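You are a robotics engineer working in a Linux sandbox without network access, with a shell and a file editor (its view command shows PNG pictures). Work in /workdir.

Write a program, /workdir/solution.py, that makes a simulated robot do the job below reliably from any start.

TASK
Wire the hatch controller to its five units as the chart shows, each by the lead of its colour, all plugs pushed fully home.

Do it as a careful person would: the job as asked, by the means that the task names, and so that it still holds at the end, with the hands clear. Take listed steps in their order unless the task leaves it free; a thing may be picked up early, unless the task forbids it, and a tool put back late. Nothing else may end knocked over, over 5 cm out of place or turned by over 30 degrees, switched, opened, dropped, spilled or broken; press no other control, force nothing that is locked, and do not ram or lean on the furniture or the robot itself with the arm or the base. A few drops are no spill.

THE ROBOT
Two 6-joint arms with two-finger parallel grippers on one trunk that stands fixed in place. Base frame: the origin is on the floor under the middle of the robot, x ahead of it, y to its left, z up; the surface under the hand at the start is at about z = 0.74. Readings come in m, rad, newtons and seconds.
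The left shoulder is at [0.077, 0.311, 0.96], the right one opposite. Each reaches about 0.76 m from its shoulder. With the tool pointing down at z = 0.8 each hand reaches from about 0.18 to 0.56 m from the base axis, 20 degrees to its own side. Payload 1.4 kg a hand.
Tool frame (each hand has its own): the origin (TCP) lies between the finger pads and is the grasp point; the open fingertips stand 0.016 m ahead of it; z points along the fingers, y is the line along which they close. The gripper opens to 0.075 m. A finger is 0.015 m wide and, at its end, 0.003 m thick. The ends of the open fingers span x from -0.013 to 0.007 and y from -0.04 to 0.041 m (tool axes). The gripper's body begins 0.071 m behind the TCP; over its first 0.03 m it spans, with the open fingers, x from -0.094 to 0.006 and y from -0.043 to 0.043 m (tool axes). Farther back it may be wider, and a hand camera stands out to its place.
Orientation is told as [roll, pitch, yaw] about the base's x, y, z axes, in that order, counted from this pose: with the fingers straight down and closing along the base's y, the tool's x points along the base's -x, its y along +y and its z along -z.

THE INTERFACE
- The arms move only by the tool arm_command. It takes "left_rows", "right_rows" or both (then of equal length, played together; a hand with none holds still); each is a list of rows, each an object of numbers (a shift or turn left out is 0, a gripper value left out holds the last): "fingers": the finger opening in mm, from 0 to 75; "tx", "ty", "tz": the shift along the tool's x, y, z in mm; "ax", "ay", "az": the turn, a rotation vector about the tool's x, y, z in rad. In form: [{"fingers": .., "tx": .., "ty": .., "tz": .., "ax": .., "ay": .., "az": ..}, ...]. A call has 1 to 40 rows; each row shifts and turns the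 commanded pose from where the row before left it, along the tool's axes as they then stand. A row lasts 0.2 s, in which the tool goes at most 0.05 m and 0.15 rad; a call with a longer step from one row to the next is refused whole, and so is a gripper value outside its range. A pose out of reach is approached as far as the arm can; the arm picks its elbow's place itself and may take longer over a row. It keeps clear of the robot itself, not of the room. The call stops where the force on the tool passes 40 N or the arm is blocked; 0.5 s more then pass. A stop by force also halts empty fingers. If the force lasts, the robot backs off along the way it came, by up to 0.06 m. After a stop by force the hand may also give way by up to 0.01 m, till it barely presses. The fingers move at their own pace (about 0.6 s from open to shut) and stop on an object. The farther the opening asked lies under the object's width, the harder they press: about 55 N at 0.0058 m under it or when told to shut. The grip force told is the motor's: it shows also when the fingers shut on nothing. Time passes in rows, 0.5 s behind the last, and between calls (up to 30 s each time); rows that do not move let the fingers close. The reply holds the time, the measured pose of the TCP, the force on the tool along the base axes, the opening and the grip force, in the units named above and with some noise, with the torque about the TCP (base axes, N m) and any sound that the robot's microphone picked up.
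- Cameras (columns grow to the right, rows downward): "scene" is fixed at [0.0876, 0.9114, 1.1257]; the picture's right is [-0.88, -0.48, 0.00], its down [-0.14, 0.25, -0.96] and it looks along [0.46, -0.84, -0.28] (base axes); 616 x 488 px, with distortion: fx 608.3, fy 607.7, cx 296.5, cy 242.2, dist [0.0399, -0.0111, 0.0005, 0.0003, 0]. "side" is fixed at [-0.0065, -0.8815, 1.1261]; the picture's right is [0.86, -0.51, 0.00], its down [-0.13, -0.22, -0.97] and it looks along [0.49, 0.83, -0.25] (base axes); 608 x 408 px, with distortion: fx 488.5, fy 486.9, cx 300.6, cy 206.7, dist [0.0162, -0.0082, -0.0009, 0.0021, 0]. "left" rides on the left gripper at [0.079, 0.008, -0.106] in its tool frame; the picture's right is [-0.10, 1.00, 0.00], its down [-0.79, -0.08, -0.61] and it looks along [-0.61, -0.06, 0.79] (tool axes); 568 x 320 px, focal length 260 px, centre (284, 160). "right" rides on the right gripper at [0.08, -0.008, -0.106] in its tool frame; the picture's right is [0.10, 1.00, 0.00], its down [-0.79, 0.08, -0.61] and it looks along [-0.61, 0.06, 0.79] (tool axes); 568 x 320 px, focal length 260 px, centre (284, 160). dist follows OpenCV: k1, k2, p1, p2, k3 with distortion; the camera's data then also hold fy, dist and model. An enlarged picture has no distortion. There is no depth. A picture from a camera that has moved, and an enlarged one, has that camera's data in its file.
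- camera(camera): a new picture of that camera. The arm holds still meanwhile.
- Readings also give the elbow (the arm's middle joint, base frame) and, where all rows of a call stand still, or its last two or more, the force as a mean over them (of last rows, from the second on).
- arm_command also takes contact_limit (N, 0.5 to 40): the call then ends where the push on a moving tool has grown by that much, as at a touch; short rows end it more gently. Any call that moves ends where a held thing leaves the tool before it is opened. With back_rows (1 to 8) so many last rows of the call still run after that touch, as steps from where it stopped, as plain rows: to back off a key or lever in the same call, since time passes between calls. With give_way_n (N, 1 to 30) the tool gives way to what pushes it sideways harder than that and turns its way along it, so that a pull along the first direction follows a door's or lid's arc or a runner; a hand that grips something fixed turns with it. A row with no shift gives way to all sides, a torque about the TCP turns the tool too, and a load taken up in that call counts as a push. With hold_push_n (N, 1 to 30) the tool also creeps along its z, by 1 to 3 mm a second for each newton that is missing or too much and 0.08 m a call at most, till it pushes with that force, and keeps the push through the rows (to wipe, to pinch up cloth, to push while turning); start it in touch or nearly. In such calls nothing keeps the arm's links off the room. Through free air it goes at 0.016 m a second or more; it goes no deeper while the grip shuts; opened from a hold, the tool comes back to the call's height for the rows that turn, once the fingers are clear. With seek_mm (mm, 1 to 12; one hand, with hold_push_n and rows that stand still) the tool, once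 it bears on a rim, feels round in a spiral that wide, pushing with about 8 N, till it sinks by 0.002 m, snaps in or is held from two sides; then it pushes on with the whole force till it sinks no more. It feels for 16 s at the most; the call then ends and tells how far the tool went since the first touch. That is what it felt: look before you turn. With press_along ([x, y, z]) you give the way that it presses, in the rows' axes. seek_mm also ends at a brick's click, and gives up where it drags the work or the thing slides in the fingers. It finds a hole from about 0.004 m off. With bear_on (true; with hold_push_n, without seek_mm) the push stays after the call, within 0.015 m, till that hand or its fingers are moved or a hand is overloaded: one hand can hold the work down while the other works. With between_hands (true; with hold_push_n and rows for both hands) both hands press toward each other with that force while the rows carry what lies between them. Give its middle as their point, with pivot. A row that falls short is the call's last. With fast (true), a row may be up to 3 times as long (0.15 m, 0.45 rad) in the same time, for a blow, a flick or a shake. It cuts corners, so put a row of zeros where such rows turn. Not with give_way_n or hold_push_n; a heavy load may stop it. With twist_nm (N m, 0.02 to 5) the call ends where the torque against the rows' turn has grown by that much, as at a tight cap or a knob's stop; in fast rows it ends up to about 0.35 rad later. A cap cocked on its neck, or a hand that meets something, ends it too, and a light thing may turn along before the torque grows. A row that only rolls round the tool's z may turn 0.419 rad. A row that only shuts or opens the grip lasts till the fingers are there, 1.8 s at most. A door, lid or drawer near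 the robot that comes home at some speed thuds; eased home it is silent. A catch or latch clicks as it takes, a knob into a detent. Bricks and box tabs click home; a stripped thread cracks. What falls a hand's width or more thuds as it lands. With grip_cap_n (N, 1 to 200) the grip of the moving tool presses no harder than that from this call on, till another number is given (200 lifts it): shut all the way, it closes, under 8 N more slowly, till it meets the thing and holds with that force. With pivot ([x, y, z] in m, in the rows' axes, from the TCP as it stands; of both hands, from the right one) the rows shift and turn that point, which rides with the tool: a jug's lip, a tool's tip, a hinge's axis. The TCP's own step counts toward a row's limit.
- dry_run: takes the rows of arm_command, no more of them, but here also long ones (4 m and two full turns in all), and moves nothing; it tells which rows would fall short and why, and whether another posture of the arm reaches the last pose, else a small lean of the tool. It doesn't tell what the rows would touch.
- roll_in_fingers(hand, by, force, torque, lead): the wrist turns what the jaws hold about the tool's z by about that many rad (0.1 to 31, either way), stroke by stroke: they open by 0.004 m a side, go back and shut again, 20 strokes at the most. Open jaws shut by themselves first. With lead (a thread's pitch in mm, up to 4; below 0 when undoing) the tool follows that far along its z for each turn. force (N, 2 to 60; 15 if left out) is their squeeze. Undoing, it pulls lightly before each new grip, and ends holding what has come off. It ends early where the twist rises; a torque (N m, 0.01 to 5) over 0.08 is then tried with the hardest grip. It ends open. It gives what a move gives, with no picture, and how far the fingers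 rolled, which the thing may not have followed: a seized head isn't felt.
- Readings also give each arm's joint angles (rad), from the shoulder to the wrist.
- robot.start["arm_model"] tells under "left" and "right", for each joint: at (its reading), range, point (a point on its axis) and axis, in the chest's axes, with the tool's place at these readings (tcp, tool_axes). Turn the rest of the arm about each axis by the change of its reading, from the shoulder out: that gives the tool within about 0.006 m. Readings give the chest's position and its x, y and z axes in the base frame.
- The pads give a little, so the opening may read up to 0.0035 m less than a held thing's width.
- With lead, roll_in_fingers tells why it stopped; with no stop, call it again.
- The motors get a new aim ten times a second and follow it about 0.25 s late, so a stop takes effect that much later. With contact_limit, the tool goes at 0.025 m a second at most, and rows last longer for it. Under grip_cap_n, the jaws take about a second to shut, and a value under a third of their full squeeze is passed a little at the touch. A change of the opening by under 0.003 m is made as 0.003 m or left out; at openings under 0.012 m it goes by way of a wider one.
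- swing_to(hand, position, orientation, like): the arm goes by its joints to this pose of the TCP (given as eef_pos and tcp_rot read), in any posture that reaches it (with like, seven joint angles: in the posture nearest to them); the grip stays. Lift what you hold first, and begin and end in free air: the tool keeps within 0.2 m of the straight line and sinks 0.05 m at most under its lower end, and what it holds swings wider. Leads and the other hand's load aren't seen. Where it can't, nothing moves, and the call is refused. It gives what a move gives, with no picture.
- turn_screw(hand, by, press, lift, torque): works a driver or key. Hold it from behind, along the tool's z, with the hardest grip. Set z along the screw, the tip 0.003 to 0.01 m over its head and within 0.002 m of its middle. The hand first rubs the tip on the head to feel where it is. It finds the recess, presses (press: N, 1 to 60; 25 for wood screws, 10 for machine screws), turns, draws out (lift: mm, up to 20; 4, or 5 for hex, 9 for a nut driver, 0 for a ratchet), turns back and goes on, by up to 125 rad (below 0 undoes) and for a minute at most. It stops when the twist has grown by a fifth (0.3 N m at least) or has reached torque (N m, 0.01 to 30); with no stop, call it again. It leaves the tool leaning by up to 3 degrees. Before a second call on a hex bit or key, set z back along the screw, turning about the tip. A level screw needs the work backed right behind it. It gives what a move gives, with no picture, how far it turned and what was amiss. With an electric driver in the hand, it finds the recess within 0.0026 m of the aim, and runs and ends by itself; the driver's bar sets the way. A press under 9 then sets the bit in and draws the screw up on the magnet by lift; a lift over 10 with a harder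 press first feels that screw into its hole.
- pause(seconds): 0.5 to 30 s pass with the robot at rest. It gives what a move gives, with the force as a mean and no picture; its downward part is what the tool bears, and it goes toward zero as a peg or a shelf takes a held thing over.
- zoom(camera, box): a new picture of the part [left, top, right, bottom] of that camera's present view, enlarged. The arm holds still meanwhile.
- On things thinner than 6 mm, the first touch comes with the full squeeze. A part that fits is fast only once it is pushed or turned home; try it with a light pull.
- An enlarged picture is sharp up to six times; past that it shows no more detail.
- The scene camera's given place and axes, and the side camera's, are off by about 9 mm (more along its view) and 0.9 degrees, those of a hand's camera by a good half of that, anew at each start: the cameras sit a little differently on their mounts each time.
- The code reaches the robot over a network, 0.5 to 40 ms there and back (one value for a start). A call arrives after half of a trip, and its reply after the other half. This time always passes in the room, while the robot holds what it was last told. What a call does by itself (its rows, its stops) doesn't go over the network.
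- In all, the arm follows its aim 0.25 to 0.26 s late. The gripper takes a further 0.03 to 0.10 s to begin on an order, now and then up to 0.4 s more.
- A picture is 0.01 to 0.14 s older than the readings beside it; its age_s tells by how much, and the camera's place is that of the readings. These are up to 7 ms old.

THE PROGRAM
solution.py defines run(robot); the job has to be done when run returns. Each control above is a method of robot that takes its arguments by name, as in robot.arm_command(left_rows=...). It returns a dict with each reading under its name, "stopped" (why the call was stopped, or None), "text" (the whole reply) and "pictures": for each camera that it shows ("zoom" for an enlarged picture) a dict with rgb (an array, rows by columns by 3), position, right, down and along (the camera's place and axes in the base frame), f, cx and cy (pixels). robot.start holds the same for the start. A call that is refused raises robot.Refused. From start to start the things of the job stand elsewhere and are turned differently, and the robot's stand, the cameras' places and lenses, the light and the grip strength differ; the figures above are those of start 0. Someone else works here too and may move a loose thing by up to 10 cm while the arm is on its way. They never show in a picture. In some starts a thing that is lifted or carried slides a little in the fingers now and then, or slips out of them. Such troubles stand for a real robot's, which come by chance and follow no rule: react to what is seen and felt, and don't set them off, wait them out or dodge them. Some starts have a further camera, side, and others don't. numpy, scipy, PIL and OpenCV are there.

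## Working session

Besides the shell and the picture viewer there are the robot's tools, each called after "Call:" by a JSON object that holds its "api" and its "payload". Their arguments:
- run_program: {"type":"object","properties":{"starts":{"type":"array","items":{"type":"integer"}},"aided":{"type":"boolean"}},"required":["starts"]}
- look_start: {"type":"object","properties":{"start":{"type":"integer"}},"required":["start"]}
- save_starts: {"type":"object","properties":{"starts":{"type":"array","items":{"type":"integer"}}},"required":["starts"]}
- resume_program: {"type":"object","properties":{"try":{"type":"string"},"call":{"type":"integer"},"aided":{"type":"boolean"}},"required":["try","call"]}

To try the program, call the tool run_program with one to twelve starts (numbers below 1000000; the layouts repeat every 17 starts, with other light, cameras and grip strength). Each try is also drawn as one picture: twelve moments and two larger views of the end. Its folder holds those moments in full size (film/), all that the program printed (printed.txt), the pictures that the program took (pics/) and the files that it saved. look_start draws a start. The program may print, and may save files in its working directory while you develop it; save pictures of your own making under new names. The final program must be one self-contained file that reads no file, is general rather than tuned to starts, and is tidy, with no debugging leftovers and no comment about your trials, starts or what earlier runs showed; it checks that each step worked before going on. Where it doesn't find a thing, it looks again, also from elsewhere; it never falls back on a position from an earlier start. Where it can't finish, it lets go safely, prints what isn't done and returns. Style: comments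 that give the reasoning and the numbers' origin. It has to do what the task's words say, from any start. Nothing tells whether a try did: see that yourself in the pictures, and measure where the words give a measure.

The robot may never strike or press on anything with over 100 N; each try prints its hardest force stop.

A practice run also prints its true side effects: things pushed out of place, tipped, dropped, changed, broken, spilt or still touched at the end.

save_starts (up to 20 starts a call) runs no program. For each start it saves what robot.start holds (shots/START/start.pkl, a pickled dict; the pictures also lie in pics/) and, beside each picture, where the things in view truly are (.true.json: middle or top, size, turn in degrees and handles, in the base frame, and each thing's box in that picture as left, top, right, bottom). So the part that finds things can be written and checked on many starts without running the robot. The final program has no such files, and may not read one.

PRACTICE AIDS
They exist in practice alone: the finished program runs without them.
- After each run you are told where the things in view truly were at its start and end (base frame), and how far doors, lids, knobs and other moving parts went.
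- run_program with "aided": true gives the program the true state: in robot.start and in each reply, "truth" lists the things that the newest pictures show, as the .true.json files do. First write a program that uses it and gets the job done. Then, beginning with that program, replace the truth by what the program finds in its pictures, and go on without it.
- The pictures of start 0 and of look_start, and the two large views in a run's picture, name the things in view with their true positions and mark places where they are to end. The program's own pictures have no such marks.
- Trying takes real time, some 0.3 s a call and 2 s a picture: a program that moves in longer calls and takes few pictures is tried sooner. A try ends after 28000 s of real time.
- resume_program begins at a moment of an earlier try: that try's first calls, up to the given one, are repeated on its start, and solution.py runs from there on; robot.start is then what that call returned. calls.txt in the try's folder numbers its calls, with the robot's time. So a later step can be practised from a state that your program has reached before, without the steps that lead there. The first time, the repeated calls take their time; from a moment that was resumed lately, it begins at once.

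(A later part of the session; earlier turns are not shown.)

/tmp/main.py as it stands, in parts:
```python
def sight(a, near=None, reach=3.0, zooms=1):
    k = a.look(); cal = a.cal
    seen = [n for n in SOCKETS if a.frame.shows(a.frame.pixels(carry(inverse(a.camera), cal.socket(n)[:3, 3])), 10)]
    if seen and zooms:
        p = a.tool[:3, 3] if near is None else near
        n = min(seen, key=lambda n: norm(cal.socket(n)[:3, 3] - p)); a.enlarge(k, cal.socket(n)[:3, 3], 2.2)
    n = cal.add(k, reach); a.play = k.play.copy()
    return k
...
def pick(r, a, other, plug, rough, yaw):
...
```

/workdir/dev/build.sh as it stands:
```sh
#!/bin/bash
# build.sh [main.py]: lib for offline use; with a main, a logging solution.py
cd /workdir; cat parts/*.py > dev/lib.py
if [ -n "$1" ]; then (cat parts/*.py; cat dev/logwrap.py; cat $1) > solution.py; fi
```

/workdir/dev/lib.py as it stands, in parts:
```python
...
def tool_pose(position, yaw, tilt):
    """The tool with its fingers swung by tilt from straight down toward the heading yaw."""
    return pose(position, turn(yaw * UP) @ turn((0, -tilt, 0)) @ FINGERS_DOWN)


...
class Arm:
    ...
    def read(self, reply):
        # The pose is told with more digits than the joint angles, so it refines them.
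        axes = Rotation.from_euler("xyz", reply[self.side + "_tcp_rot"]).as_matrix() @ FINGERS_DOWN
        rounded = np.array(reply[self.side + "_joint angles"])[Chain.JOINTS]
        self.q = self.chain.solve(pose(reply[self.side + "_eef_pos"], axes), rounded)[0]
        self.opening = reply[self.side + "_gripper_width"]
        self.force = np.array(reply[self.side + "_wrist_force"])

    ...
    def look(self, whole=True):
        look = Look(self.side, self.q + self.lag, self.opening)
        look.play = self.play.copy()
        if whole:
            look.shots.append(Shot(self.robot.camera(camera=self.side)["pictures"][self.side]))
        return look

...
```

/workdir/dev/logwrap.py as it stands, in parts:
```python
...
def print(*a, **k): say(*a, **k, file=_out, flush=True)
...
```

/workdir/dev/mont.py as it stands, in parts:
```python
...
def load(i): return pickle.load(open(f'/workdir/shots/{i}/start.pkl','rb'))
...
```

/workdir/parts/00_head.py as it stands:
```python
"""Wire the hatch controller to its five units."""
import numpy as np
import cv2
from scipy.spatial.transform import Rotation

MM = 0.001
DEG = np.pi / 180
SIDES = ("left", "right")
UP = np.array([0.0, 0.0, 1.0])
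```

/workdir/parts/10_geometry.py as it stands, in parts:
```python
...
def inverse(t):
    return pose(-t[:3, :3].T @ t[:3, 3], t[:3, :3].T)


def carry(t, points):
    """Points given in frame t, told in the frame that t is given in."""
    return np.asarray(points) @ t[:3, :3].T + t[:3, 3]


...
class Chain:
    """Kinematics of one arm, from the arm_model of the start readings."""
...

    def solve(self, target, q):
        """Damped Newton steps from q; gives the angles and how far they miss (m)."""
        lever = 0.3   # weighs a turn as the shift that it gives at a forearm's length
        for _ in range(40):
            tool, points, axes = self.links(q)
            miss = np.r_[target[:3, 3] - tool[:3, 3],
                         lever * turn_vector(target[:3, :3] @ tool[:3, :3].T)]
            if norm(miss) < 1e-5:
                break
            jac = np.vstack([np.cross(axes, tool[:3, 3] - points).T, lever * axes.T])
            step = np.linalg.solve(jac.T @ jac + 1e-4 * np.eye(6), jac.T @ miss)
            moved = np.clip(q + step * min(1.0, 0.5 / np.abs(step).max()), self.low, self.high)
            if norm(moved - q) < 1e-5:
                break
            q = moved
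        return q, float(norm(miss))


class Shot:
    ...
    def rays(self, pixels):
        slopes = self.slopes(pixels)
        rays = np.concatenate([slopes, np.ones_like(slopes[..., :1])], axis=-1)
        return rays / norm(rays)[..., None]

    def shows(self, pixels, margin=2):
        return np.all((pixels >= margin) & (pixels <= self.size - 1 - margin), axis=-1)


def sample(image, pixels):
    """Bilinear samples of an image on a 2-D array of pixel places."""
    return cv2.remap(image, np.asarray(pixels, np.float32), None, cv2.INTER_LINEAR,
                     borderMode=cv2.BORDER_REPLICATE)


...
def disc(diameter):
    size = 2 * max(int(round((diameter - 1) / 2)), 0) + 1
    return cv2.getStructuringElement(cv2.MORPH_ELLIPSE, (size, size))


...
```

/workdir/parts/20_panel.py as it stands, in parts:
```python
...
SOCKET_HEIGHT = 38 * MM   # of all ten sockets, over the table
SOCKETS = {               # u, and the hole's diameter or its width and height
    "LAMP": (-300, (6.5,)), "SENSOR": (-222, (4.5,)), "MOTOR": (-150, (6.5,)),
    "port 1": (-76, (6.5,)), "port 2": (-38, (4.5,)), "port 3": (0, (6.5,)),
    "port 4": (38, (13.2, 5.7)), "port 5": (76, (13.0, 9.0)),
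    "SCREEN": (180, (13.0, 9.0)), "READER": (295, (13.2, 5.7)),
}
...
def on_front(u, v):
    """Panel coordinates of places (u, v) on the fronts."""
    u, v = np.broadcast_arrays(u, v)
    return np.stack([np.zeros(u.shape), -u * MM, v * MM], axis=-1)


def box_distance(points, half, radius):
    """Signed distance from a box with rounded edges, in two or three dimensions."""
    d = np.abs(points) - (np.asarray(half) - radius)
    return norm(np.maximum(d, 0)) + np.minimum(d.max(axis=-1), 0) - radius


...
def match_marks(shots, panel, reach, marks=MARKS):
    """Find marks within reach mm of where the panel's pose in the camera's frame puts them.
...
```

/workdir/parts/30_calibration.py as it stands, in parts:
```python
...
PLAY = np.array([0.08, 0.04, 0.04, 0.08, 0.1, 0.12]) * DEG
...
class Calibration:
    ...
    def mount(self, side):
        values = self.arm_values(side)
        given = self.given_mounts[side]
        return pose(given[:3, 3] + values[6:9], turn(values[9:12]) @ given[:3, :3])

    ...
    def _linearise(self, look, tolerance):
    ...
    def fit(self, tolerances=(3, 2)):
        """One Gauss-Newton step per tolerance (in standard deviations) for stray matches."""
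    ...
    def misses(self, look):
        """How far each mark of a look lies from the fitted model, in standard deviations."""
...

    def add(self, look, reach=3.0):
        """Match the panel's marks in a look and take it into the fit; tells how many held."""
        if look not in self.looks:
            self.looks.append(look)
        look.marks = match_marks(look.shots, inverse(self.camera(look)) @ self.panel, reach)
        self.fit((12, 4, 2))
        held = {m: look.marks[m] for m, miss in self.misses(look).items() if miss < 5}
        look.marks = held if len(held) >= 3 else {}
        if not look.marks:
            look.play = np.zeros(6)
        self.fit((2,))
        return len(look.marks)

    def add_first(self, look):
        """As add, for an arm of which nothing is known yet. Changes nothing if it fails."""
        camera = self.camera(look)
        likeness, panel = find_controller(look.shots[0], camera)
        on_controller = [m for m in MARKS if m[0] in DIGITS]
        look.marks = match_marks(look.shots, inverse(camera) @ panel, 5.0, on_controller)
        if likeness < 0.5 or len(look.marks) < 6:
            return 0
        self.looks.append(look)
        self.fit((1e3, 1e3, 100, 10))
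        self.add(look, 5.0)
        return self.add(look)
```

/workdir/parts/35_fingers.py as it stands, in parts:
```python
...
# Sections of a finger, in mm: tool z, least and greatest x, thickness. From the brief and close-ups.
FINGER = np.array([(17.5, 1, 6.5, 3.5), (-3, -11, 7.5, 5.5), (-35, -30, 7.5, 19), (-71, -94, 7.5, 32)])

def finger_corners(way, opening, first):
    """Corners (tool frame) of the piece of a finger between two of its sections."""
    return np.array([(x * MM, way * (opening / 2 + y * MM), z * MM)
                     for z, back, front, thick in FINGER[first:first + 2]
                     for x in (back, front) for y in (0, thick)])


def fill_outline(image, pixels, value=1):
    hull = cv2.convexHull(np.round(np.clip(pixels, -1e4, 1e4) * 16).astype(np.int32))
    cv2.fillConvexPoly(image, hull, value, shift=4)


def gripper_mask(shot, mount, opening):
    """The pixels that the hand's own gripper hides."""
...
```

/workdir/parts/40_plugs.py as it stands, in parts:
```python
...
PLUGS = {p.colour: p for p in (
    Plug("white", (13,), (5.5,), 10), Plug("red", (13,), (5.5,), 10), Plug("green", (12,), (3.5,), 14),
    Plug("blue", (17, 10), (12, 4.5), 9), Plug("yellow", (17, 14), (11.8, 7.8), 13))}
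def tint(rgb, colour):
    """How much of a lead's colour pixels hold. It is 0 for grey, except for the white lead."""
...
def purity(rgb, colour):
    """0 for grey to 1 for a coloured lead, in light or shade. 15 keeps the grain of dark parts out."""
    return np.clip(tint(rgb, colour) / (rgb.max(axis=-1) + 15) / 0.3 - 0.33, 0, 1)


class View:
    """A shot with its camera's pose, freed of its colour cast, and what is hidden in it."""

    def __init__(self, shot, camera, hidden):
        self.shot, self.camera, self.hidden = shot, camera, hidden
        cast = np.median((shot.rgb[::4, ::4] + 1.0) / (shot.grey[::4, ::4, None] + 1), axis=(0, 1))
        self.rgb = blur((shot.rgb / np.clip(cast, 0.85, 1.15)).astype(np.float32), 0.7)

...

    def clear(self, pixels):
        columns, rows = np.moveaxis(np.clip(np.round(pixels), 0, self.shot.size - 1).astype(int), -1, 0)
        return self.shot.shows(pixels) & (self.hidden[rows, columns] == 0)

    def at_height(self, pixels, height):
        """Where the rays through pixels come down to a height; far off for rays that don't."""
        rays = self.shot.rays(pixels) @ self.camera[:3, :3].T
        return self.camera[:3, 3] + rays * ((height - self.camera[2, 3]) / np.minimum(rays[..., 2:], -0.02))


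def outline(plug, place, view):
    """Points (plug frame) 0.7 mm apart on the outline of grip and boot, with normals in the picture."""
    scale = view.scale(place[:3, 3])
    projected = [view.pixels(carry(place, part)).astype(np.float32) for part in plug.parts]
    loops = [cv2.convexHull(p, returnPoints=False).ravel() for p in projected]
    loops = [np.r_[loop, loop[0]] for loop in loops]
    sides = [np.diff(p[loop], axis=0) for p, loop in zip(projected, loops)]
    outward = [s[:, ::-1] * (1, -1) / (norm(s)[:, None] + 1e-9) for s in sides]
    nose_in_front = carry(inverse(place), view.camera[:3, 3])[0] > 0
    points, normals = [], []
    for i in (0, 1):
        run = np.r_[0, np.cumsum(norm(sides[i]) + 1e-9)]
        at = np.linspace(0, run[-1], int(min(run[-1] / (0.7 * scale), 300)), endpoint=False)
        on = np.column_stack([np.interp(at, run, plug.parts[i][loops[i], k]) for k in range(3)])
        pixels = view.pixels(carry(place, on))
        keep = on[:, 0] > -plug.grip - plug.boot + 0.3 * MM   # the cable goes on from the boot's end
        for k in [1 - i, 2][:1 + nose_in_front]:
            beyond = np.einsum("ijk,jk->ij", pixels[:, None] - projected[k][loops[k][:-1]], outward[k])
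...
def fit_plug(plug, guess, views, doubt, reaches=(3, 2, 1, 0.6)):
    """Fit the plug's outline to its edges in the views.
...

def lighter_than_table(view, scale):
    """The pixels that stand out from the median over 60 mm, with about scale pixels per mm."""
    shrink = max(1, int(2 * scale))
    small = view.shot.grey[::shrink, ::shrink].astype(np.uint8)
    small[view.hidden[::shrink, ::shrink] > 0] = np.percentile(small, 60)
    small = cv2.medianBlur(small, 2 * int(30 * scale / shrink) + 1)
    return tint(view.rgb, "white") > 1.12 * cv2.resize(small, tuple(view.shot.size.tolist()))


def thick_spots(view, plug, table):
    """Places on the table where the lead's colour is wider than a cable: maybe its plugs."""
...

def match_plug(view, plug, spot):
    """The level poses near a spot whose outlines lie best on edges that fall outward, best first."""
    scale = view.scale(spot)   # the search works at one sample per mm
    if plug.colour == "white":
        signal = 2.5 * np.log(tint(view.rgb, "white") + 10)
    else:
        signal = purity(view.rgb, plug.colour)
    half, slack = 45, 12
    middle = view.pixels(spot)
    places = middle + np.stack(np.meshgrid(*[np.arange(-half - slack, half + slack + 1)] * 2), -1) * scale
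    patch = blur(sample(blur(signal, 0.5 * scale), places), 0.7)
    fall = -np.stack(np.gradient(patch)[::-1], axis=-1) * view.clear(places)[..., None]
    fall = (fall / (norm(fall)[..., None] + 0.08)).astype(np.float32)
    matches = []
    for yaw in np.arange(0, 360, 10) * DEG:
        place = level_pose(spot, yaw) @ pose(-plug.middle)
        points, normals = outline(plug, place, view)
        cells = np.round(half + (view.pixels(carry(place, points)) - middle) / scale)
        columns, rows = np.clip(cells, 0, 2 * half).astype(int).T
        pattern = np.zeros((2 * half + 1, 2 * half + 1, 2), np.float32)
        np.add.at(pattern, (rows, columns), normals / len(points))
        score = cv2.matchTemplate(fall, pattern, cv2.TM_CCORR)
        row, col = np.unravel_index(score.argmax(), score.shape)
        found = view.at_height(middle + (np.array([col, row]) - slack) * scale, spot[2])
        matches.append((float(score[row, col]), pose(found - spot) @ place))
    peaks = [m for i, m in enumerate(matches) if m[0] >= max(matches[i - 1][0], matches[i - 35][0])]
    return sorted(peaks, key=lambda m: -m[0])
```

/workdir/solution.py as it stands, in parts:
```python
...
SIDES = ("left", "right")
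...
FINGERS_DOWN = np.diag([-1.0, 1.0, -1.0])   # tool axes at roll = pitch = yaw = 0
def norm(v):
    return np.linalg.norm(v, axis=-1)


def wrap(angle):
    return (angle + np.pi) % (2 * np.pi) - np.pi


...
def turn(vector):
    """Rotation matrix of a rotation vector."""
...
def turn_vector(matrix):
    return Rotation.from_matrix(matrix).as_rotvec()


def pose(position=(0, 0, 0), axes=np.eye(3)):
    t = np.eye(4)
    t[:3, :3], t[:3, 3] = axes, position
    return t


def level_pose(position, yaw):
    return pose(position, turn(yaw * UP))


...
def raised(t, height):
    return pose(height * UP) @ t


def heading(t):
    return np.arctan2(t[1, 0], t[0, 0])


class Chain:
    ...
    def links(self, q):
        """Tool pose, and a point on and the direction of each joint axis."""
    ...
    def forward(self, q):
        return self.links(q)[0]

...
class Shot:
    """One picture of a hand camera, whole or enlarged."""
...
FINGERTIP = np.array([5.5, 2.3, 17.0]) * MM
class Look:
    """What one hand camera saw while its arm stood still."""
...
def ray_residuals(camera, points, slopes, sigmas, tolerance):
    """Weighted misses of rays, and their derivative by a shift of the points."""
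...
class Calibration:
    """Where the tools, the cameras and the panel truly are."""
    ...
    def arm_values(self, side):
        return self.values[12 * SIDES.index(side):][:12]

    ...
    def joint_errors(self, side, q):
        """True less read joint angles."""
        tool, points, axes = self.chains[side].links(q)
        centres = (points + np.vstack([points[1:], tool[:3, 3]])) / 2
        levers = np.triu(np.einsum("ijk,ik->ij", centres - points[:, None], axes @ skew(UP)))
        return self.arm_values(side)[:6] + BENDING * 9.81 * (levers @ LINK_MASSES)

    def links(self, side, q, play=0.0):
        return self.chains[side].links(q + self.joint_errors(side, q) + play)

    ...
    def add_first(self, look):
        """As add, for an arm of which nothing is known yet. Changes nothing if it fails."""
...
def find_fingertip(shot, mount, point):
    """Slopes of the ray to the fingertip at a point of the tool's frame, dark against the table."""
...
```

View /workdir/view/a.png

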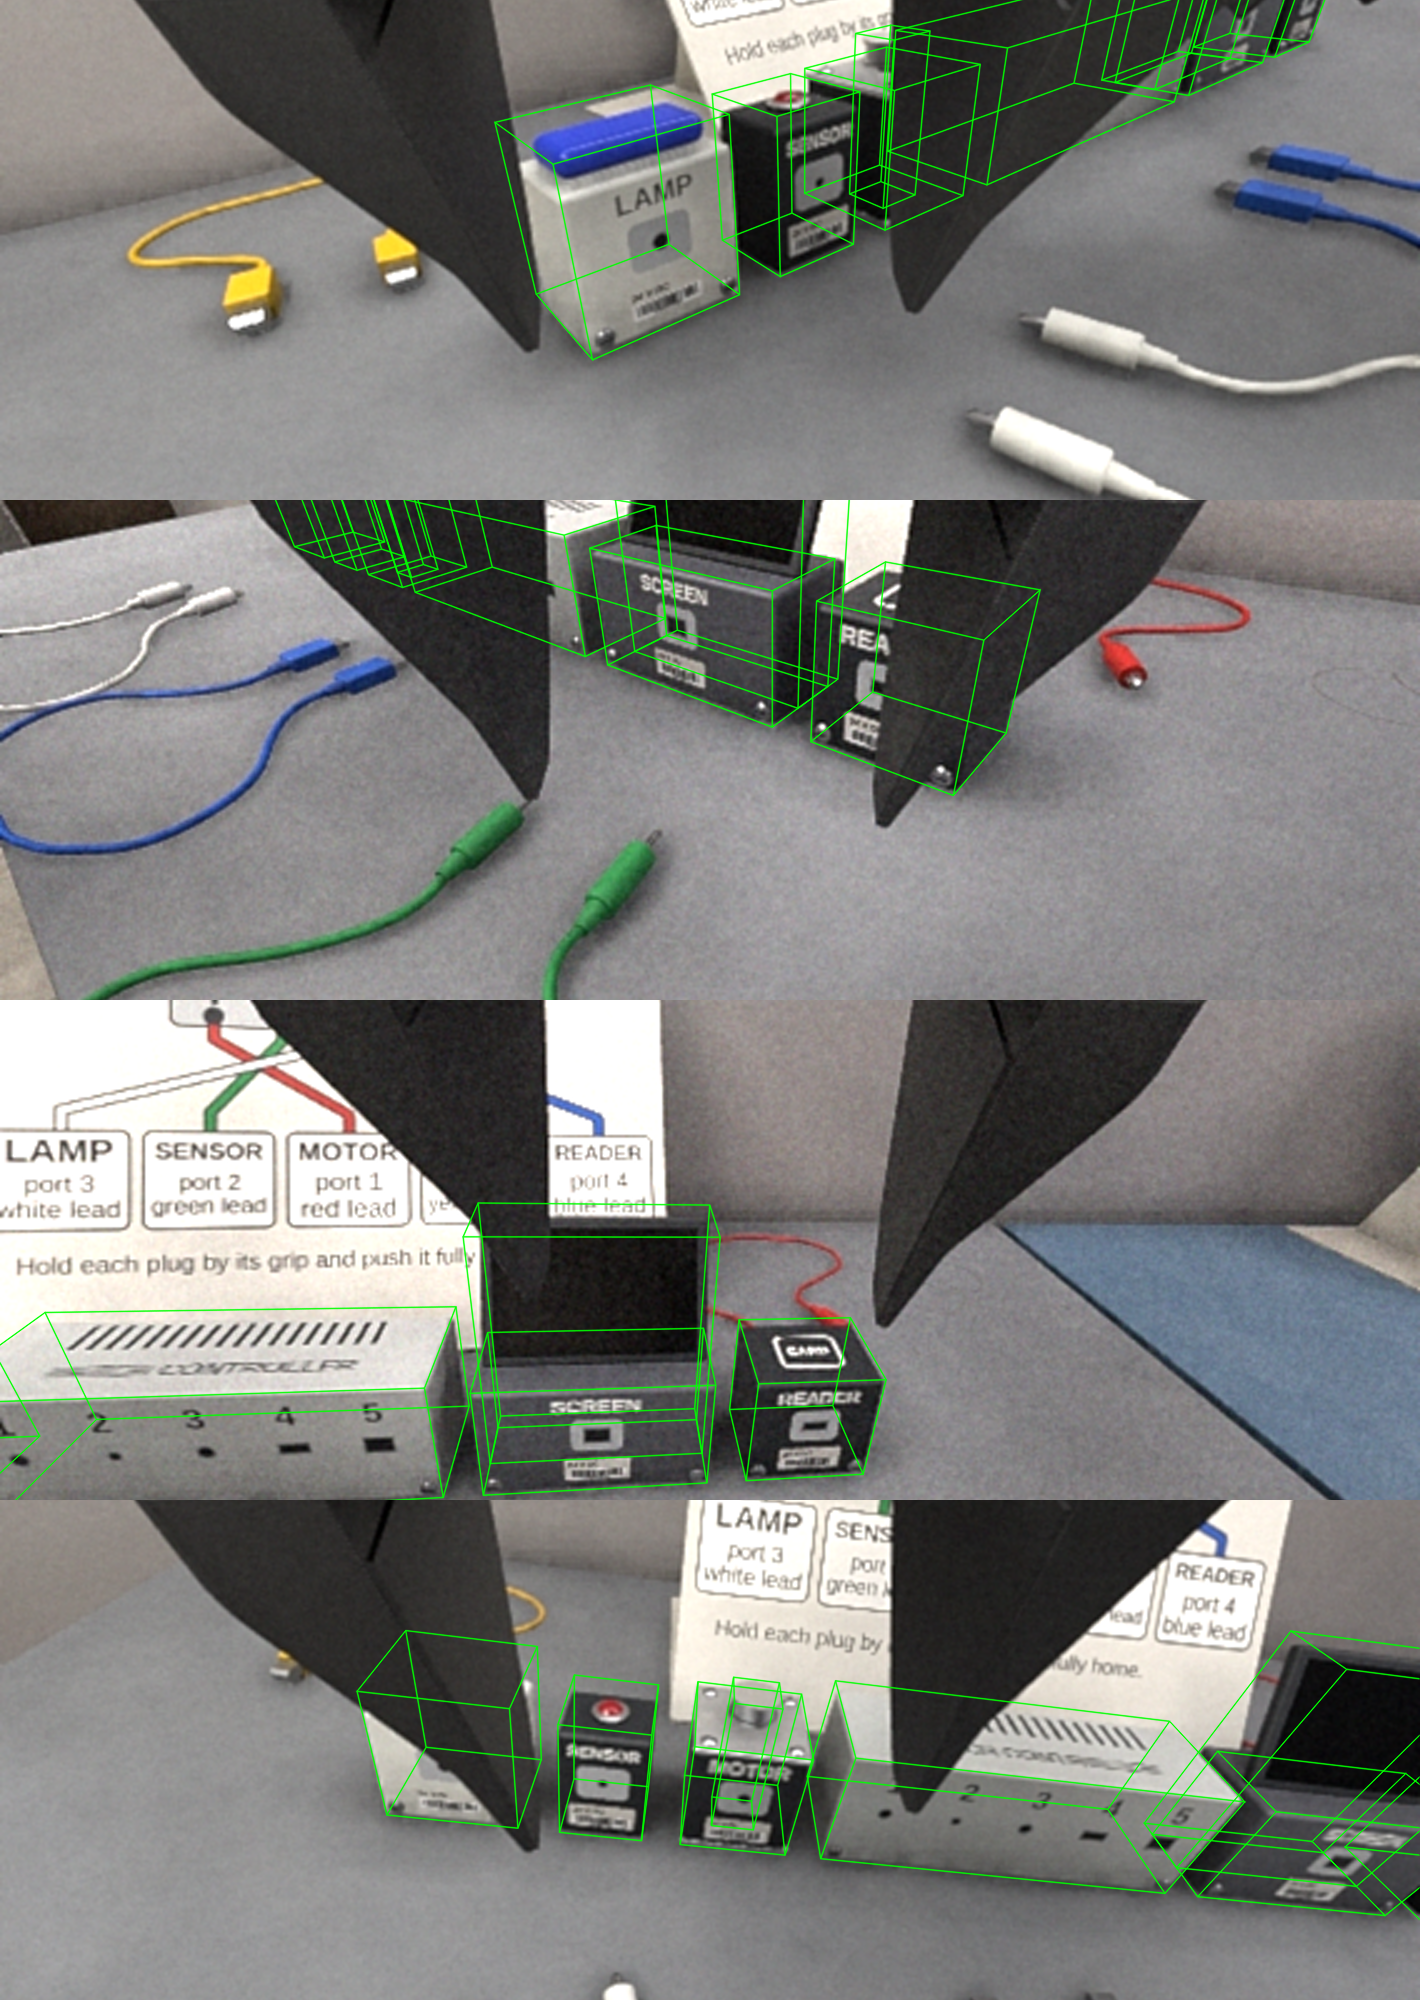

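```bash
cd /workdir && cp -r parts /tmp/parts_ctx2 && python - <<'EOF'
import re
def sub(f,a,b,n=1):
    s=open(f).read(); assert a in s,(f,a); open(f,'w').write(s.replace(a,b,n))
sub('parts/00_head.py','import numpy as np','from collections import namedtuple\nfrom functools import cached_property\nfrom itertools import product\n\nimport numpy as np')
sub('parts/00_head.py','UP = np.array([0.0, 0.0, 1.0])\n','''UP = np.array([0.0, 0.0, 1.0])


class Hindered(Exception):
    """A step didn't work out. The job then clears the hands, looks again and tries anew."""
''')
g='parts/10_geometry.py'
sub(g,'''    def solve(self, target, q):
        """Damped Newton steps from q; gives the angles and how far they miss (m)."""
''','''    def solve(self, target, q, limits=(-np.inf, np.inf)):
        """Damped Newton steps from q; gives the angles and how far they miss (m)."""
''')
sub(g,'np.abs(step).max()), self.low, self.high)','np.abs(step).max()), *limits)')
c='parts/30_calibration.py'
sub(c,'''    def add(self, look, reach=3.0):''','''    def add(self, look, reach=6.0):''')
sub(c,'''        self.add(look, 5.0)
        return self.add(look)
''','''        self.add(look)
        return self.add(look)

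    def place(self, look):
        """Find only this look's play, for an arm that a contact bends; tells whether that held."""
        look.marks = match_marks(look.shots, inverse(self.camera(look)) @ self.panel, 8.0)
        if len(look.marks) < 3:
            return False
        give = 6 * PLAY
        for tolerance in (100, 12, 4, 2):
            miss, jac, first = self._linearise(look, tolerance)
            own = jac[:, first:first + 6]
            look.play = look.play - np.linalg.solve(own.T @ own + np.diag(give ** -2),
                                                    own.T @ miss + look.play / give ** 2)
        return sum(miss < 5 for miss in self.misses(look).values()) >= 3
''')
f='parts/35_fingers.py'
sub(f,'FINGER = np.array([(17.5, 1, 6.5, 3.5), (-3, -11, 7.5, 5.5), (-35, -30, 7.5, 19), (-71, -94, 7.5, 32)])',
 'FINGER = np.array([(17.5, -2, 6.5, 3.5), (-3, -17, 7.5, 5.5), (-35, -47, 7.5, 19), (-71, -94, 7.5, 32)])')
open(f,'a').write('''

def hand_points(opening):
    """Points (tool frame) on the edges of the fingers, the gripper's body and the hand camera."""
    fingers = [np.linspace(*np.split(finger_corners(way, opening, i), 2), 6).reshape(-1, 3)
               for way in (-1, 1) for i in range(len(FINGER) - 1)]
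    body = list(product((-94, -60, -27, 6), (-48, 0, 48), (-71, -100, -135, -170)))
    camera = list(product((64, 94), (-23, 23), (-91, -121)))
    return np.vstack(fingers + [np.array(body + camera) * MM])
''')
p='parts/40_plugs.py'
s=open(p).read()
a=s.index('def lighter_than_table'); b=s.index('def match_plug')
s=s[:a]+'''def thick_spots(view, plug):
    """Places on the table where the lead's colour is wider than a cable: maybe its plugs."""
    # Cables are at most 6 mm thick, grips at least 10 mm; a white one loses a third in the shade.
    least, scale = 3.4 if plug.colour == "white" else 4.2, view.table_scale
    radius = cv2.distanceTransform(view.leads[plug.colour].astype(np.uint8), cv2.DIST_L2, 0) / scale
    cores = ((radius - 0.3 / scale > least) & (scale > 0.5)).astype(np.uint8)
    count, labels, _, middles = cv2.connectedComponentsWithStats(cores)
    spots = []
    for label in range(1, count):
        core = labels == label
        if radius[core].max() < 18 and 8 < np.sum(scale[core] ** -2) < 1500:
            spots.append(view.at_height(middles[label], view.table + plug.height / 2))
    return spots


'''+s[b:]
s=s.replace('''    def __init__(self, shot, camera, hidden):
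        self.shot, self.camera, self.hidden = shot, camera, hidden
''','''    def __init__(self, shot, camera, hidden, table):
        self.shot, self.camera, self.hidden, self.table = shot, camera, hidden, table
''')
s=s.replace('''np.minimum(rays[..., 2:], -0.02))

''','''np.minimum(rays[..., 2:], -0.02))

    @cached_property
    def table_scale(self):
        pixels = np.stack(np.meshgrid(*map(np.arange, self.shot.size)), axis=-1)
        return self.scale(self.at_height(pixels, self.table)).astype(np.float32)

    @cached_property
    def leads(self):
        """For each lead the pixels of its colour. White is what stands out from the median over 60 mm."""
        scale = np.clip(np.median(self.table_scale), 0.5, 10)
        shrink = max(1, int(2 * scale))
        small, hidden = self.shot.grey[::shrink, ::shrink].astype(np.uint8), self.hidden[::shrink, ::shrink] > 0
        small[hidden] = 0 if hidden.all() else np.percentile(small[~hidden], 60)
        ground = cv2.resize(cv2.medianBlur(small, 2 * int(30 * scale / shrink) + 1), self.shot.size.tolist())
        masks = {colour: purity(self.rgb, colour) > 0.5 for colour in PLUGS if colour != "white"}
        masks["white"] = tint(self.rgb, "white") > 1.12 * ground
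        return {colour: mask & (self.hidden == 0) for colour, mask in masks.items()}

''',1)
s=s.replace('''    def clear(self, pixels):
        columns, rows = np.moveaxis(np.clip(np.round(pixels), 0, self.shot.size - 1).astype(int), -1, 0)
        return self.shot.shows(pixels) & (self.hidden[rows, columns] == 0)
''','''    def pick(self, image, pixels):
        columns, rows = np.moveaxis(np.clip(np.round(pixels), 0, self.shot.size - 1).astype(int), -1, 0)
        return image[rows, columns]

    def clear(self, pixels):
        return self.shot.shows(pixels) & (self.pick(self.hidden, pixels) == 0)
''')
s+='''

# Doubt of a lying plug's pose: free on the table, but only a cable under it can raise or tip it.
LYING = (20 * MM, 20 * MM, 2 * MM, 1.5 * DEG, 2 * DEG, 12 * DEG)


def recognise(view, plug, spot):
    """The pose of a plug that lies near a spot, or None. True fits have shares of 0.8 and more."""
    fits = [fit_plug(plug, guess, [view], LYING) for score, guess in match_plug(view, plug, spot)[:2] if score > 0.25]
    place, share, count = max(fits, key=lambda fit: fit[1] * fit[2], default=(None, 0, 0))
    trace("recognise", plug.colour, spot, [(round(f[1], 2), f[2]) for f in fits], view=view, plug=plug, place=place)
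    return place if share > 0.55 and count > 50 else None
'''
open(p,'w').write(s)
EOF
cat > parts/45_table.py <<'EOF'


# ---------------------------------------------------------------- what is on the table

# The equipment as blocks, in mm: from and to what u, from and to how far behind the fronts, height.
BOXES = [(-334, -266, 0, 50, 74), (-330, -270, 8, 40, 88),     # lamp and its lens
         (-244, -200, 0, 44, 72),                              # sensor
         (-179, -121, 0, 58, 70), (-162, -138, 17, 41, 84),    # motor and its shaft
         (-101, 101, 0, 70, 72),                               # controller
         (121, 239, 0, 50, 68), (121, 239, 30, 60, 138),       # screen and its display
         (261, 329, 0, 58, 68)]                                # reader
ROW_END = 334 * MM
# The chart leans back from its foot, which is this far behind the fronts give or take 20 mm.
CHART_FOOT, CHART_DEPTH, CHART_WIDTH, CHART_HEIGHT = 112, 193, 420, 265


class Table:
    """The obstacles, the plugs that are home, and the views taken since a lead was last moved."""

    def __init__(self, calibration):
        self.cal = calibration
        self.chart = 0.0   # u of its middle
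        self.home = set()
        self.views = []

    def across(self, points):
        """How far points lie before the fronts, and to the right of port 3."""
        local = carry(inverse(self.cal.panel), points)
        return -local[..., 0], -local[..., 1]

    def spot(self, depth, right, height=0.0):
        depth, right = np.broadcast_arrays(depth, right)
        return carry(self.cal.panel, np.stack([-depth, -right, np.full(depth.shape, height - SOCKET_HEIGHT)], -1))

    def blocks(self):
        """Lowest and highest corners, in the panel's frame, of the equipment and of stairs round the chart."""
        stairs = [(self.chart - CHART_WIDTH / 2, self.chart + CHART_WIDTH / 2, CHART_FOOT - 20 + CHART_DEPTH * i / 8,
                   CHART_FOOT + 20 + CHART_DEPTH, CHART_HEIGHT * (i + 1) / 8) for i in range(8)]
        return [np.array([(near, -right, 0), (far, -left, top)]) * MM - SOCKET_HEIGHT * UP
                for left, right, near, far, top in BOXES + stairs]

    def plugged(self):
        """Blocks round the plugs that are home and the stiff first piece of their cables."""
        return [on_front(SOCKETS[name][0], 0) + np.array([(-48, -9, -8), (0, 9, 8)]) * MM for name in self.home]

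    def clearance(self, points):
        """How far each point is from the nearest obstacle."""
        local = carry(inverse(self.cal.panel), points)
        return np.min([box_distance(local - (low + high) / 2, (high - low) / 2, 0)
                       for low, high in self.blocks() + self.plugged()], axis=0)

    def view(self, look, shot, blocks=None):
        """A view in which the gripper and the blocks are marked as hidden; by default all obstacles."""
        camera = self.cal.camera(look)
        hidden, panel = np.zeros(shot.grey.shape, np.uint8), inverse(camera) @ self.cal.panel
        for block in self.blocks() + self.plugged() if blocks is None else blocks:
            points = carry(panel, list(product(*np.linspace(*block, 5).T)))
            if (points[:, 2] > 0.02).any():
                fill_outline(hidden, shot.pixels(points[points[:, 2] > 0.02]))
        hidden = cv2.dilate(hidden, disc(shot.f * 0.008)) | gripper_mask(shot, self.cal.mount(look.side), look.opening)
        return View(shot, camera, hidden, self.cal.table)

    def cables(self, points, colours):
        """Which points have a lead of these colours in every view that shows them."""
        shown, empty = np.zeros(points.shape[:-1], bool), np.zeros(points.shape[:-1], bool)
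        for view in self.views:
            pixels = view.pixels(points)
            mask = np.any([view.leads[colour] for colour in colours], axis=0).astype(np.uint8)
            mask = cv2.dilate(mask, disc(view.shot.f * 0.012))   # two views agree to about 0.3 degrees
            shown |= view.clear(pixels)
            empty |= view.clear(pixels) & (view.pick(mask, pixels) == 0)
        return shown & ~empty

    def find_chart(self):
        """The chart's sides are the two steps in brightness that lie its width apart."""
        step = 3
        u, share = np.meshgrid(np.arange(-360, 361, step), np.linspace(0.1, 0.9, 40))
        points = self.spot(-(CHART_FOOT + CHART_DEPTH * share) * MM, u * MM) + share[..., None] * CHART_HEIGHT * MM * UP
        rise = np.zeros(u.shape[1] - 2)
        for view in self.views:
            pixels = view.pixels(points)
            light, clear = np.log(sample(view.shot.grey, pixels) + 10), view.clear(pixels)
            rise += np.sum(np.clip(light[:, 2:] - light[:, :-2], -0.4, 0.4) * (clear[:, 2:] & clear[:, :-2]), axis=0)
        rise, apart = np.convolve(rise, np.hanning(9), "same"), CHART_WIDTH // step
        self.chart = u[0, 1 + np.argmax(rise[:-apart] - rise[apart:])] + CHART_WIDTH / 2
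EOF
cat > /tmp/a.py <<'EOF'
import sys; sys.path.insert(0,'/workdir/dev')
from t_cal import *
s=load(0); ch=Chain(s,'left')
for x,y,z,yaw,tilt in [(0.22,0.44,0.99,-25,6),(0.22,0.44,0.97,-25,0),(0.24,0.44,0.99,-15,4),(0.26,0.40,0.99,-15,4),(0.24,0.42,0.97,-20,0),(0.45,0.40,0.96,0,5),(0.45,0.48,0.92,-50,5),(0.28,0.08,0.96,-10,0),(0.3,0.5,0.96,30,0),(0.22,0.12,0.90,0,-15)]:
    q,m=ch.solve(tool_pose((x,y,z),yaw*DEG,tilt*DEG),ch.home); print((x,y,z,yaw,tilt),q,round(m,4))
print(ch.axes[[0,5]],Chain(s,'right').axes[[0,5]], carry(inverse(ch.tool),ch.points)*1e3)
EOF
dev/build.sh; python /tmp/a.py
```

```text
(0.22, 0.44, 0.99, -25, 6) [-0.61 -0.2   1.95  1.34  1.48 -1.05] 0.0
(0.22, 0.44, 0.97, -25, 0) [-0.55 -0.15  2.    1.29  1.57 -0.98] 0.0
(0.24, 0.44, 0.99, -15, 4) [-0.56 -0.1   1.87  1.32  1.52 -0.82] 0.0
(0.26, 0.4, 0.99, -15, 4) [-0.38 -0.1   1.87  1.32  1.53 -0.64] 0.0
(0.24, 0.42, 0.97, -20, 0) [-0.44 -0.1   1.96  1.28  1.57 -0.79] 0.0
(0.45, 0.4, 0.96, 0, 5) [-0.23  0.62  1.07  1.36  1.55 -0.23] 0.0
(0.45, 0.48, 0.92, -50, 5) [-0.37  0.67  1.16  1.29  1.49 -1.24] 0.0
(0.28, 0.08, 0.96, -10, 0) [0.71 0.29 1.57 1.28 1.57 0.54] 0.0
(0.3, 0.5, 0.96, 30, 0) [-0.67  0.32  1.53  1.29  1.57 -0.15] 0.0
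(0.22, 0.12, 0.9, 0, -15) [0.63 0.25 1.94 1.16 1.42 0.62] 0.0
[[ 0.    0.   -1.  ]
 [-0.   -0.01  1.  ]] [[ 0.    0.    1.  ]
 [-0.   -0.01 -1.  ]] [[ 203.02 -161.21   99.43]
 [ 186.07 -150.03   58.7 ]
 [ 166.04 -134.88 -204.1 ]
 [ -43.72    0.36 -240.28]
 [ -77.25   21.31 -166.26]
 [ -43.99   -0.06 -130.98]]
```

```bash
cd /workdir && cat > parts/50_arm.py <<'EOF'


# ---------------------------------------------------------------- moving an arm

# A joint rests this far (rad) short of its aim, held by friction; measured by slow reversals.
FRICTION = np.array([4.5, 12, 11, 9, 7, 7]) * 1e-3
# The joints that gravity doesn't load have backlash: the link trails the motor's reading by this.
BACKLASH = np.array([0.14, 0, 0, 0, 0.06, 0]) * DEG
STIFFNESS = np.array([80.0, 80, 80, 10, 10, 10])   # of the joints' control, N m per rad
# Longest step of a row (m). FAST leaves room under the limit of 0.05 for taking up the friction.
LONGEST, FAST, STEADY, SLOW = 0.046, 0.036, 0.02, 0.005
TURN_LEVER = 0.33   # m of step that count as 1 rad of turn: the ratio of a row's two limits
MOST_ROWS = 40
WIDE_OPEN = 75 * MM


def tool_pose(position, yaw, tilt):
    """The tool with its fingers swung by tilt from straight down toward the heading yaw."""
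    return pose(position, turn(yaw * UP) @ turn((0, -tilt, 0)) @ FINGERS_DOWN)


def tool_yaw(tool):
    return np.arctan2(-tool[..., 0, 1], tool[..., 1, 1])


def distance(start, goal):
    step = inverse(start) @ goal
    return max(norm(step[:3, 3]), TURN_LEVER * norm(turn_vector(step[:3, :3])))


def progress(rows):
    """The share of a move that is done after each row; it starts and ends softly."""
    pace = np.ones(max(int(rows + 2.6), 3))
    pace[[0, -2, -1]] = 0.6, 0.6, 0.2
    return np.cumsum(pace) / pace.sum()


class Arm:
    """One arm. Poses and angles are true ones; q holds the joints' readings and aim their last command."""

    def __init__(self, robot, table, side, adrift):
        self.robot, self.table, self.cal, self.side = robot, table, table.cal, side
        self.chain = self.cal.chains[side]
        self.outward = np.sign(self.chain.points[0, 1])
        self.frame = Shot(robot.start["pictures"][side])
        self.adrift = adrift      # the sides whose command the robot has changed; shared by both arms
        self.lag = np.zeros(6)    # where the links stand in their backlash
        self.play = np.zeros(6)   # what the last look at the panel found beyond that
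        self.sag = np.zeros(6)    # the middle of the friction band, learnt as the arm moves
        self.read(robot.start)
        self.aim = self.q.copy()

    def read(self, reply):
        # The pose is told with more digits than the joint angles, so it refines them.
        axes = Rotation.from_euler("xyz", reply[self.side + "_tcp_rot"]).as_matrix() @ FINGERS_DOWN
        rounded = np.array(reply[self.side + "_joint angles"])[Chain.JOINTS]
        self.q = self.chain.solve(pose(reply[self.side + "_eef_pos"], axes), rounded)[0]
        self.opening = reply[self.side + "_gripper_width"]

    @property
    def angles(self):
        return self.q + self.lag + self.play + self.cal.joint_errors(self.side, self.q)

    @property
    def tool(self):
        return self.chain.forward(self.angles)

    @property
    def camera(self):
        return self.tool @ self.cal.mount(self.side)

    def limits(self, spare):
        offsets = self.cal.arm_values(self.side)[:6]
        return self.chain.low + offsets + spare, self.chain.high + offsets - spare

    def posture(self, tools):
        """The arm's bearing, the hand's roll from it, and the share of the arm's length in use, roughly."""
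        base, shoulder, elbow, wrist = self.chain.points[:4]
        wrists = (tools @ np.r_[carry(inverse(self.chain.tool), wrist), 1])[..., :3] - base
        bearing = np.arctan2(wrists[..., 1], wrists[..., 0])
        span = np.hypot(norm(wrists[..., :2]) - norm((shoulder - base)[:2]), wrists[..., 2] - (shoulder - base)[2])
        return bearing, wrap(tool_yaw(tools) - bearing), span / (norm(elbow - shoulder) + norm(wrist - elbow))

    def reach(self, tool, spare=0.06):
        """The angles for a tool pose, with spare rad to the end of every joint's range; or None."""
        bearing, roll, _ = self.posture(tool)
        seed = np.array([bearing * self.chain.axes[0, 2], 0.8, 1.6, 0.8, 1.57, roll * self.chain.axes[5, 2]])
        angles, miss = self.chain.solve(tool, seed, self.limits(spare))
        return angles if miss < 0.1 * MM else None

    def clearance(self, tools, opening):
        points = hand_points(opening)
        return self.table.clearance(np.array([carry(tool, points) for tool in tools])).min()

    def plan(self, goals, step):
        """Angles, row by row, through the goals: the TCP goes straight and the joints turn it evenly."""
        path = [self.angles]
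        for goal in goals:
            first, last = path[-1], self.reach(goal)
            if last is None:
                raise Hindered("a pose is out of reach")
            start = self.chain.forward(first)
            for share in progress(max(distance(start, goal), 0.2 * np.abs(last - first).max()) / step):
                angles = first + share * (last - first)
                tool = self.chain.forward(angles)
                tool[:3, 3] = start[:3, 3] + share * (goal - start)[:3, 3]
                path.append(self.chain.solve(tool, angles, self.limits(0.05))[0])
        return np.array(path)

    def aims_along(self, path):
        """Aims that lead each joint by its friction, on the side to which it is going."""
        lead, band, aims = self.aim - self.sag - self.q - self.lag, FRICTION + BACKLASH, []
        for before, angles in zip(path, path[1:]):
            lead = np.clip(lead + 3 * (angles - before), np.minimum(lead, -band), np.maximum(lead, band))
            lead = np.where(np.abs(angles - before) > 0.005, np.clip(lead, -band, band), lead)
            aims.append(angles - self.cal.joint_errors(self.side, angles) - self.play + self.sag + lead)
        return aims

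    def within_rows(self, aims):
        """The aims, with more put between those that lie farther apart than a row can go."""
        spaced = []
        for before, after in zip([self.aim, *aims], aims):
            count = int(distance(self.chain.forward(before), self.chain.forward(after)) / LONGEST) + 1
            spaced += list(np.linspace(before, after, count + 1)[1:])
        return spaced

    def anchor(self):
        """After a stop the commanded pose is unknown; a swing to where the tool is makes it known again."""
        if self.side not in self.adrift:
            return
        self.adrift.remove(self.side)
        self.read(self.robot.pause(seconds=0.5))
        self.aim, tool = self.q.copy(), self.chain.forward(self.q)
        turned = Rotation.from_matrix(tool[:3, :3] @ FINGERS_DOWN).as_euler("xyz")
        try:
            self.read(self.robot.swing_to(hand=self.side, position=tool[:3, 3].tolist(), orientation=turned.tolist()))
        except self.robot.Refused:
            pass   # then the measured pose is the best guess of the command

    def send(self, aims, fingers=None):
        """Rows count from the last commanded pose, so any aims can be told as rows. Gives what was heard."""
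        self.anchor()
        aims, heard = self.within_rows(aims), ""
        for first in range(0, len(aims), MOST_ROWS):
            part = np.array([self.aim, *aims[first:first + MOST_ROWS]])
            tools, rows = [self.chain.forward(aim) for aim in part], []
            for before, after in zip(tools, tools[1:]):
                step = inverse(before) @ after
                values = np.r_[step[:3, 3] / MM, turn_vector(step[:3, :3])].tolist()
                rows.append(dict(zip(("tx", "ty", "tz", "ax", "ay", "az"), values)))
            if fingers is not None:
                rows[0]["fingers"] = fingers / MM
            reply = self.robot.arm_command(**{self.side + "_rows": rows})
            motor, self.aim, heard = self.q, part[-1], heard + str(reply.get("heard", ""))
            self.read(reply)
            # Replay the motors' way through friction and backlash, to know where the links now are.
            for aim in part - self.sag:
                moved = np.clip(motor, aim - FRICTION, aim + FRICTION)
                moved = np.where(np.abs(moved - self.q) > 2 * FRICTION, moved, motor)
                self.lag, motor = np.clip(self.lag - (moved - motor), -BACKLASH, BACKLASH), moved
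            self.lag = np.clip(self.lag - (self.q - motor), -BACKLASH, BACKLASH)
            if reply["stopped"] or "out of reach" in reply["text"]:
                self.adrift.update(SIDES)
                raise Hindered(reply["stopped"] or "the arm fell short")
        return heard

    def follow(self, path, fingers=None, touching=False):
        self.send(self.aims_along(path), fingers)
        if not touching:
            last = path[-1] - path[-4]
            off = self.aim - self.q - np.sign(last) * FRICTION - self.sag
            self.sag += np.where(np.abs(last) > FRICTION, 0.4 * np.clip(off, -FRICTION, FRICTION), 0)

    def move(self, *goals, step=FAST, fingers=None, touching=False):
        self.anchor()
        self.follow(self.plan(goals, step), fingers, touching)

    def travel(self, *goals, step=FAST, fingers=None):
        """As move, but by way of the lowest height at which the hand clears the obstacles."""
        self.anchor()
        start, opening = self.tool, max(self.opening, fingers or 0)
        room = min(12 * MM, self.clearance([start, goals[-1]], opening) - 3 * MM)
        for height in self.cal.table + np.array([0, 0.09, 0.13, 0.18]):
            way = [raised(tool, max(height - tool[2, 3], 0)) for tool in (start, *goals)]
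            path = self.plan(way[int(start[2, 3] >= height):] + [goals[-1]] * int(goals[-1][2, 3] < height), step)
            if self.clearance(map(self.chain.forward, path), opening) > room:
                return self.follow(path, fingers)
        raise Hindered("there is no free way")

    def set_fingers(self, opening):
        self.anchor()
        self.send([self.aim], opening)

    def strained(self, goal, point, force):
        """The aim at which the joints hold the tool at goal while it pushes with a force at a point."""
        angles = self.chain.solve(goal, self.angles)[0]
        _, pivots, axes = self.chain.links(angles)
        return angles - self.angles + self.q + self.sag + np.cross(axes, point - pivots) @ force / STIFFNESS

    def look(self, whole=True):
        look = Look(self.side, self.q + self.lag, self.opening)
        look.play = self.play.copy()
        if whole:
            look.shots.append(Shot(self.robot.camera(camera=self.side)["pictures"][self.side]))
        return look

    def crop(self, look, middle, times):
        """Add an enlarged picture round a pixel of the whole one to a look."""
        size = self.frame.size / times
        corner = np.clip(middle - size / 2, 0, self.frame.size - size)
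        reply = self.robot.zoom(camera=self.side, box=np.r_[corner, corner + size].tolist())
        look.shots.append(Shot(reply["pictures"]["zoom"]))
        return look.shots[-1]

    def enlarge(self, look, point, times):
        return self.crop(look, self.frame.pixels(carry(inverse(self.cal.camera(look)), point)), times)

    def look_at_panel(self):
        """A look with the nearest socket in view enlarged."""
        look = self.look()
        sockets = np.array([self.cal.socket(name)[:3, 3] for name in SOCKETS])
        sockets = sockets[self.frame.shows(self.frame.pixels(carry(inverse(self.camera), sockets)), 10)]
        if len(sockets):
            self.enlarge(look, sockets[norm(sockets - self.tool[:3, 3]).argmin()], 2.2)
        return look

    def learn(self, look):
        """Take a look of the unloaded arm into the calibration; tells how many marks held."""
        count = self.cal.add(look) or self.cal.add(look, 15.0)
        self.play, look.shots = look.play.copy(), []
        return count

    def measure_fingertips(self):
        """Tie the camera to the fingers. It needs a plain ground behind them; tells whether it held."""
        mount, points, rays = self.cal.mount(self.side), [], []
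        for opening in (60 * MM, 16 * MM):
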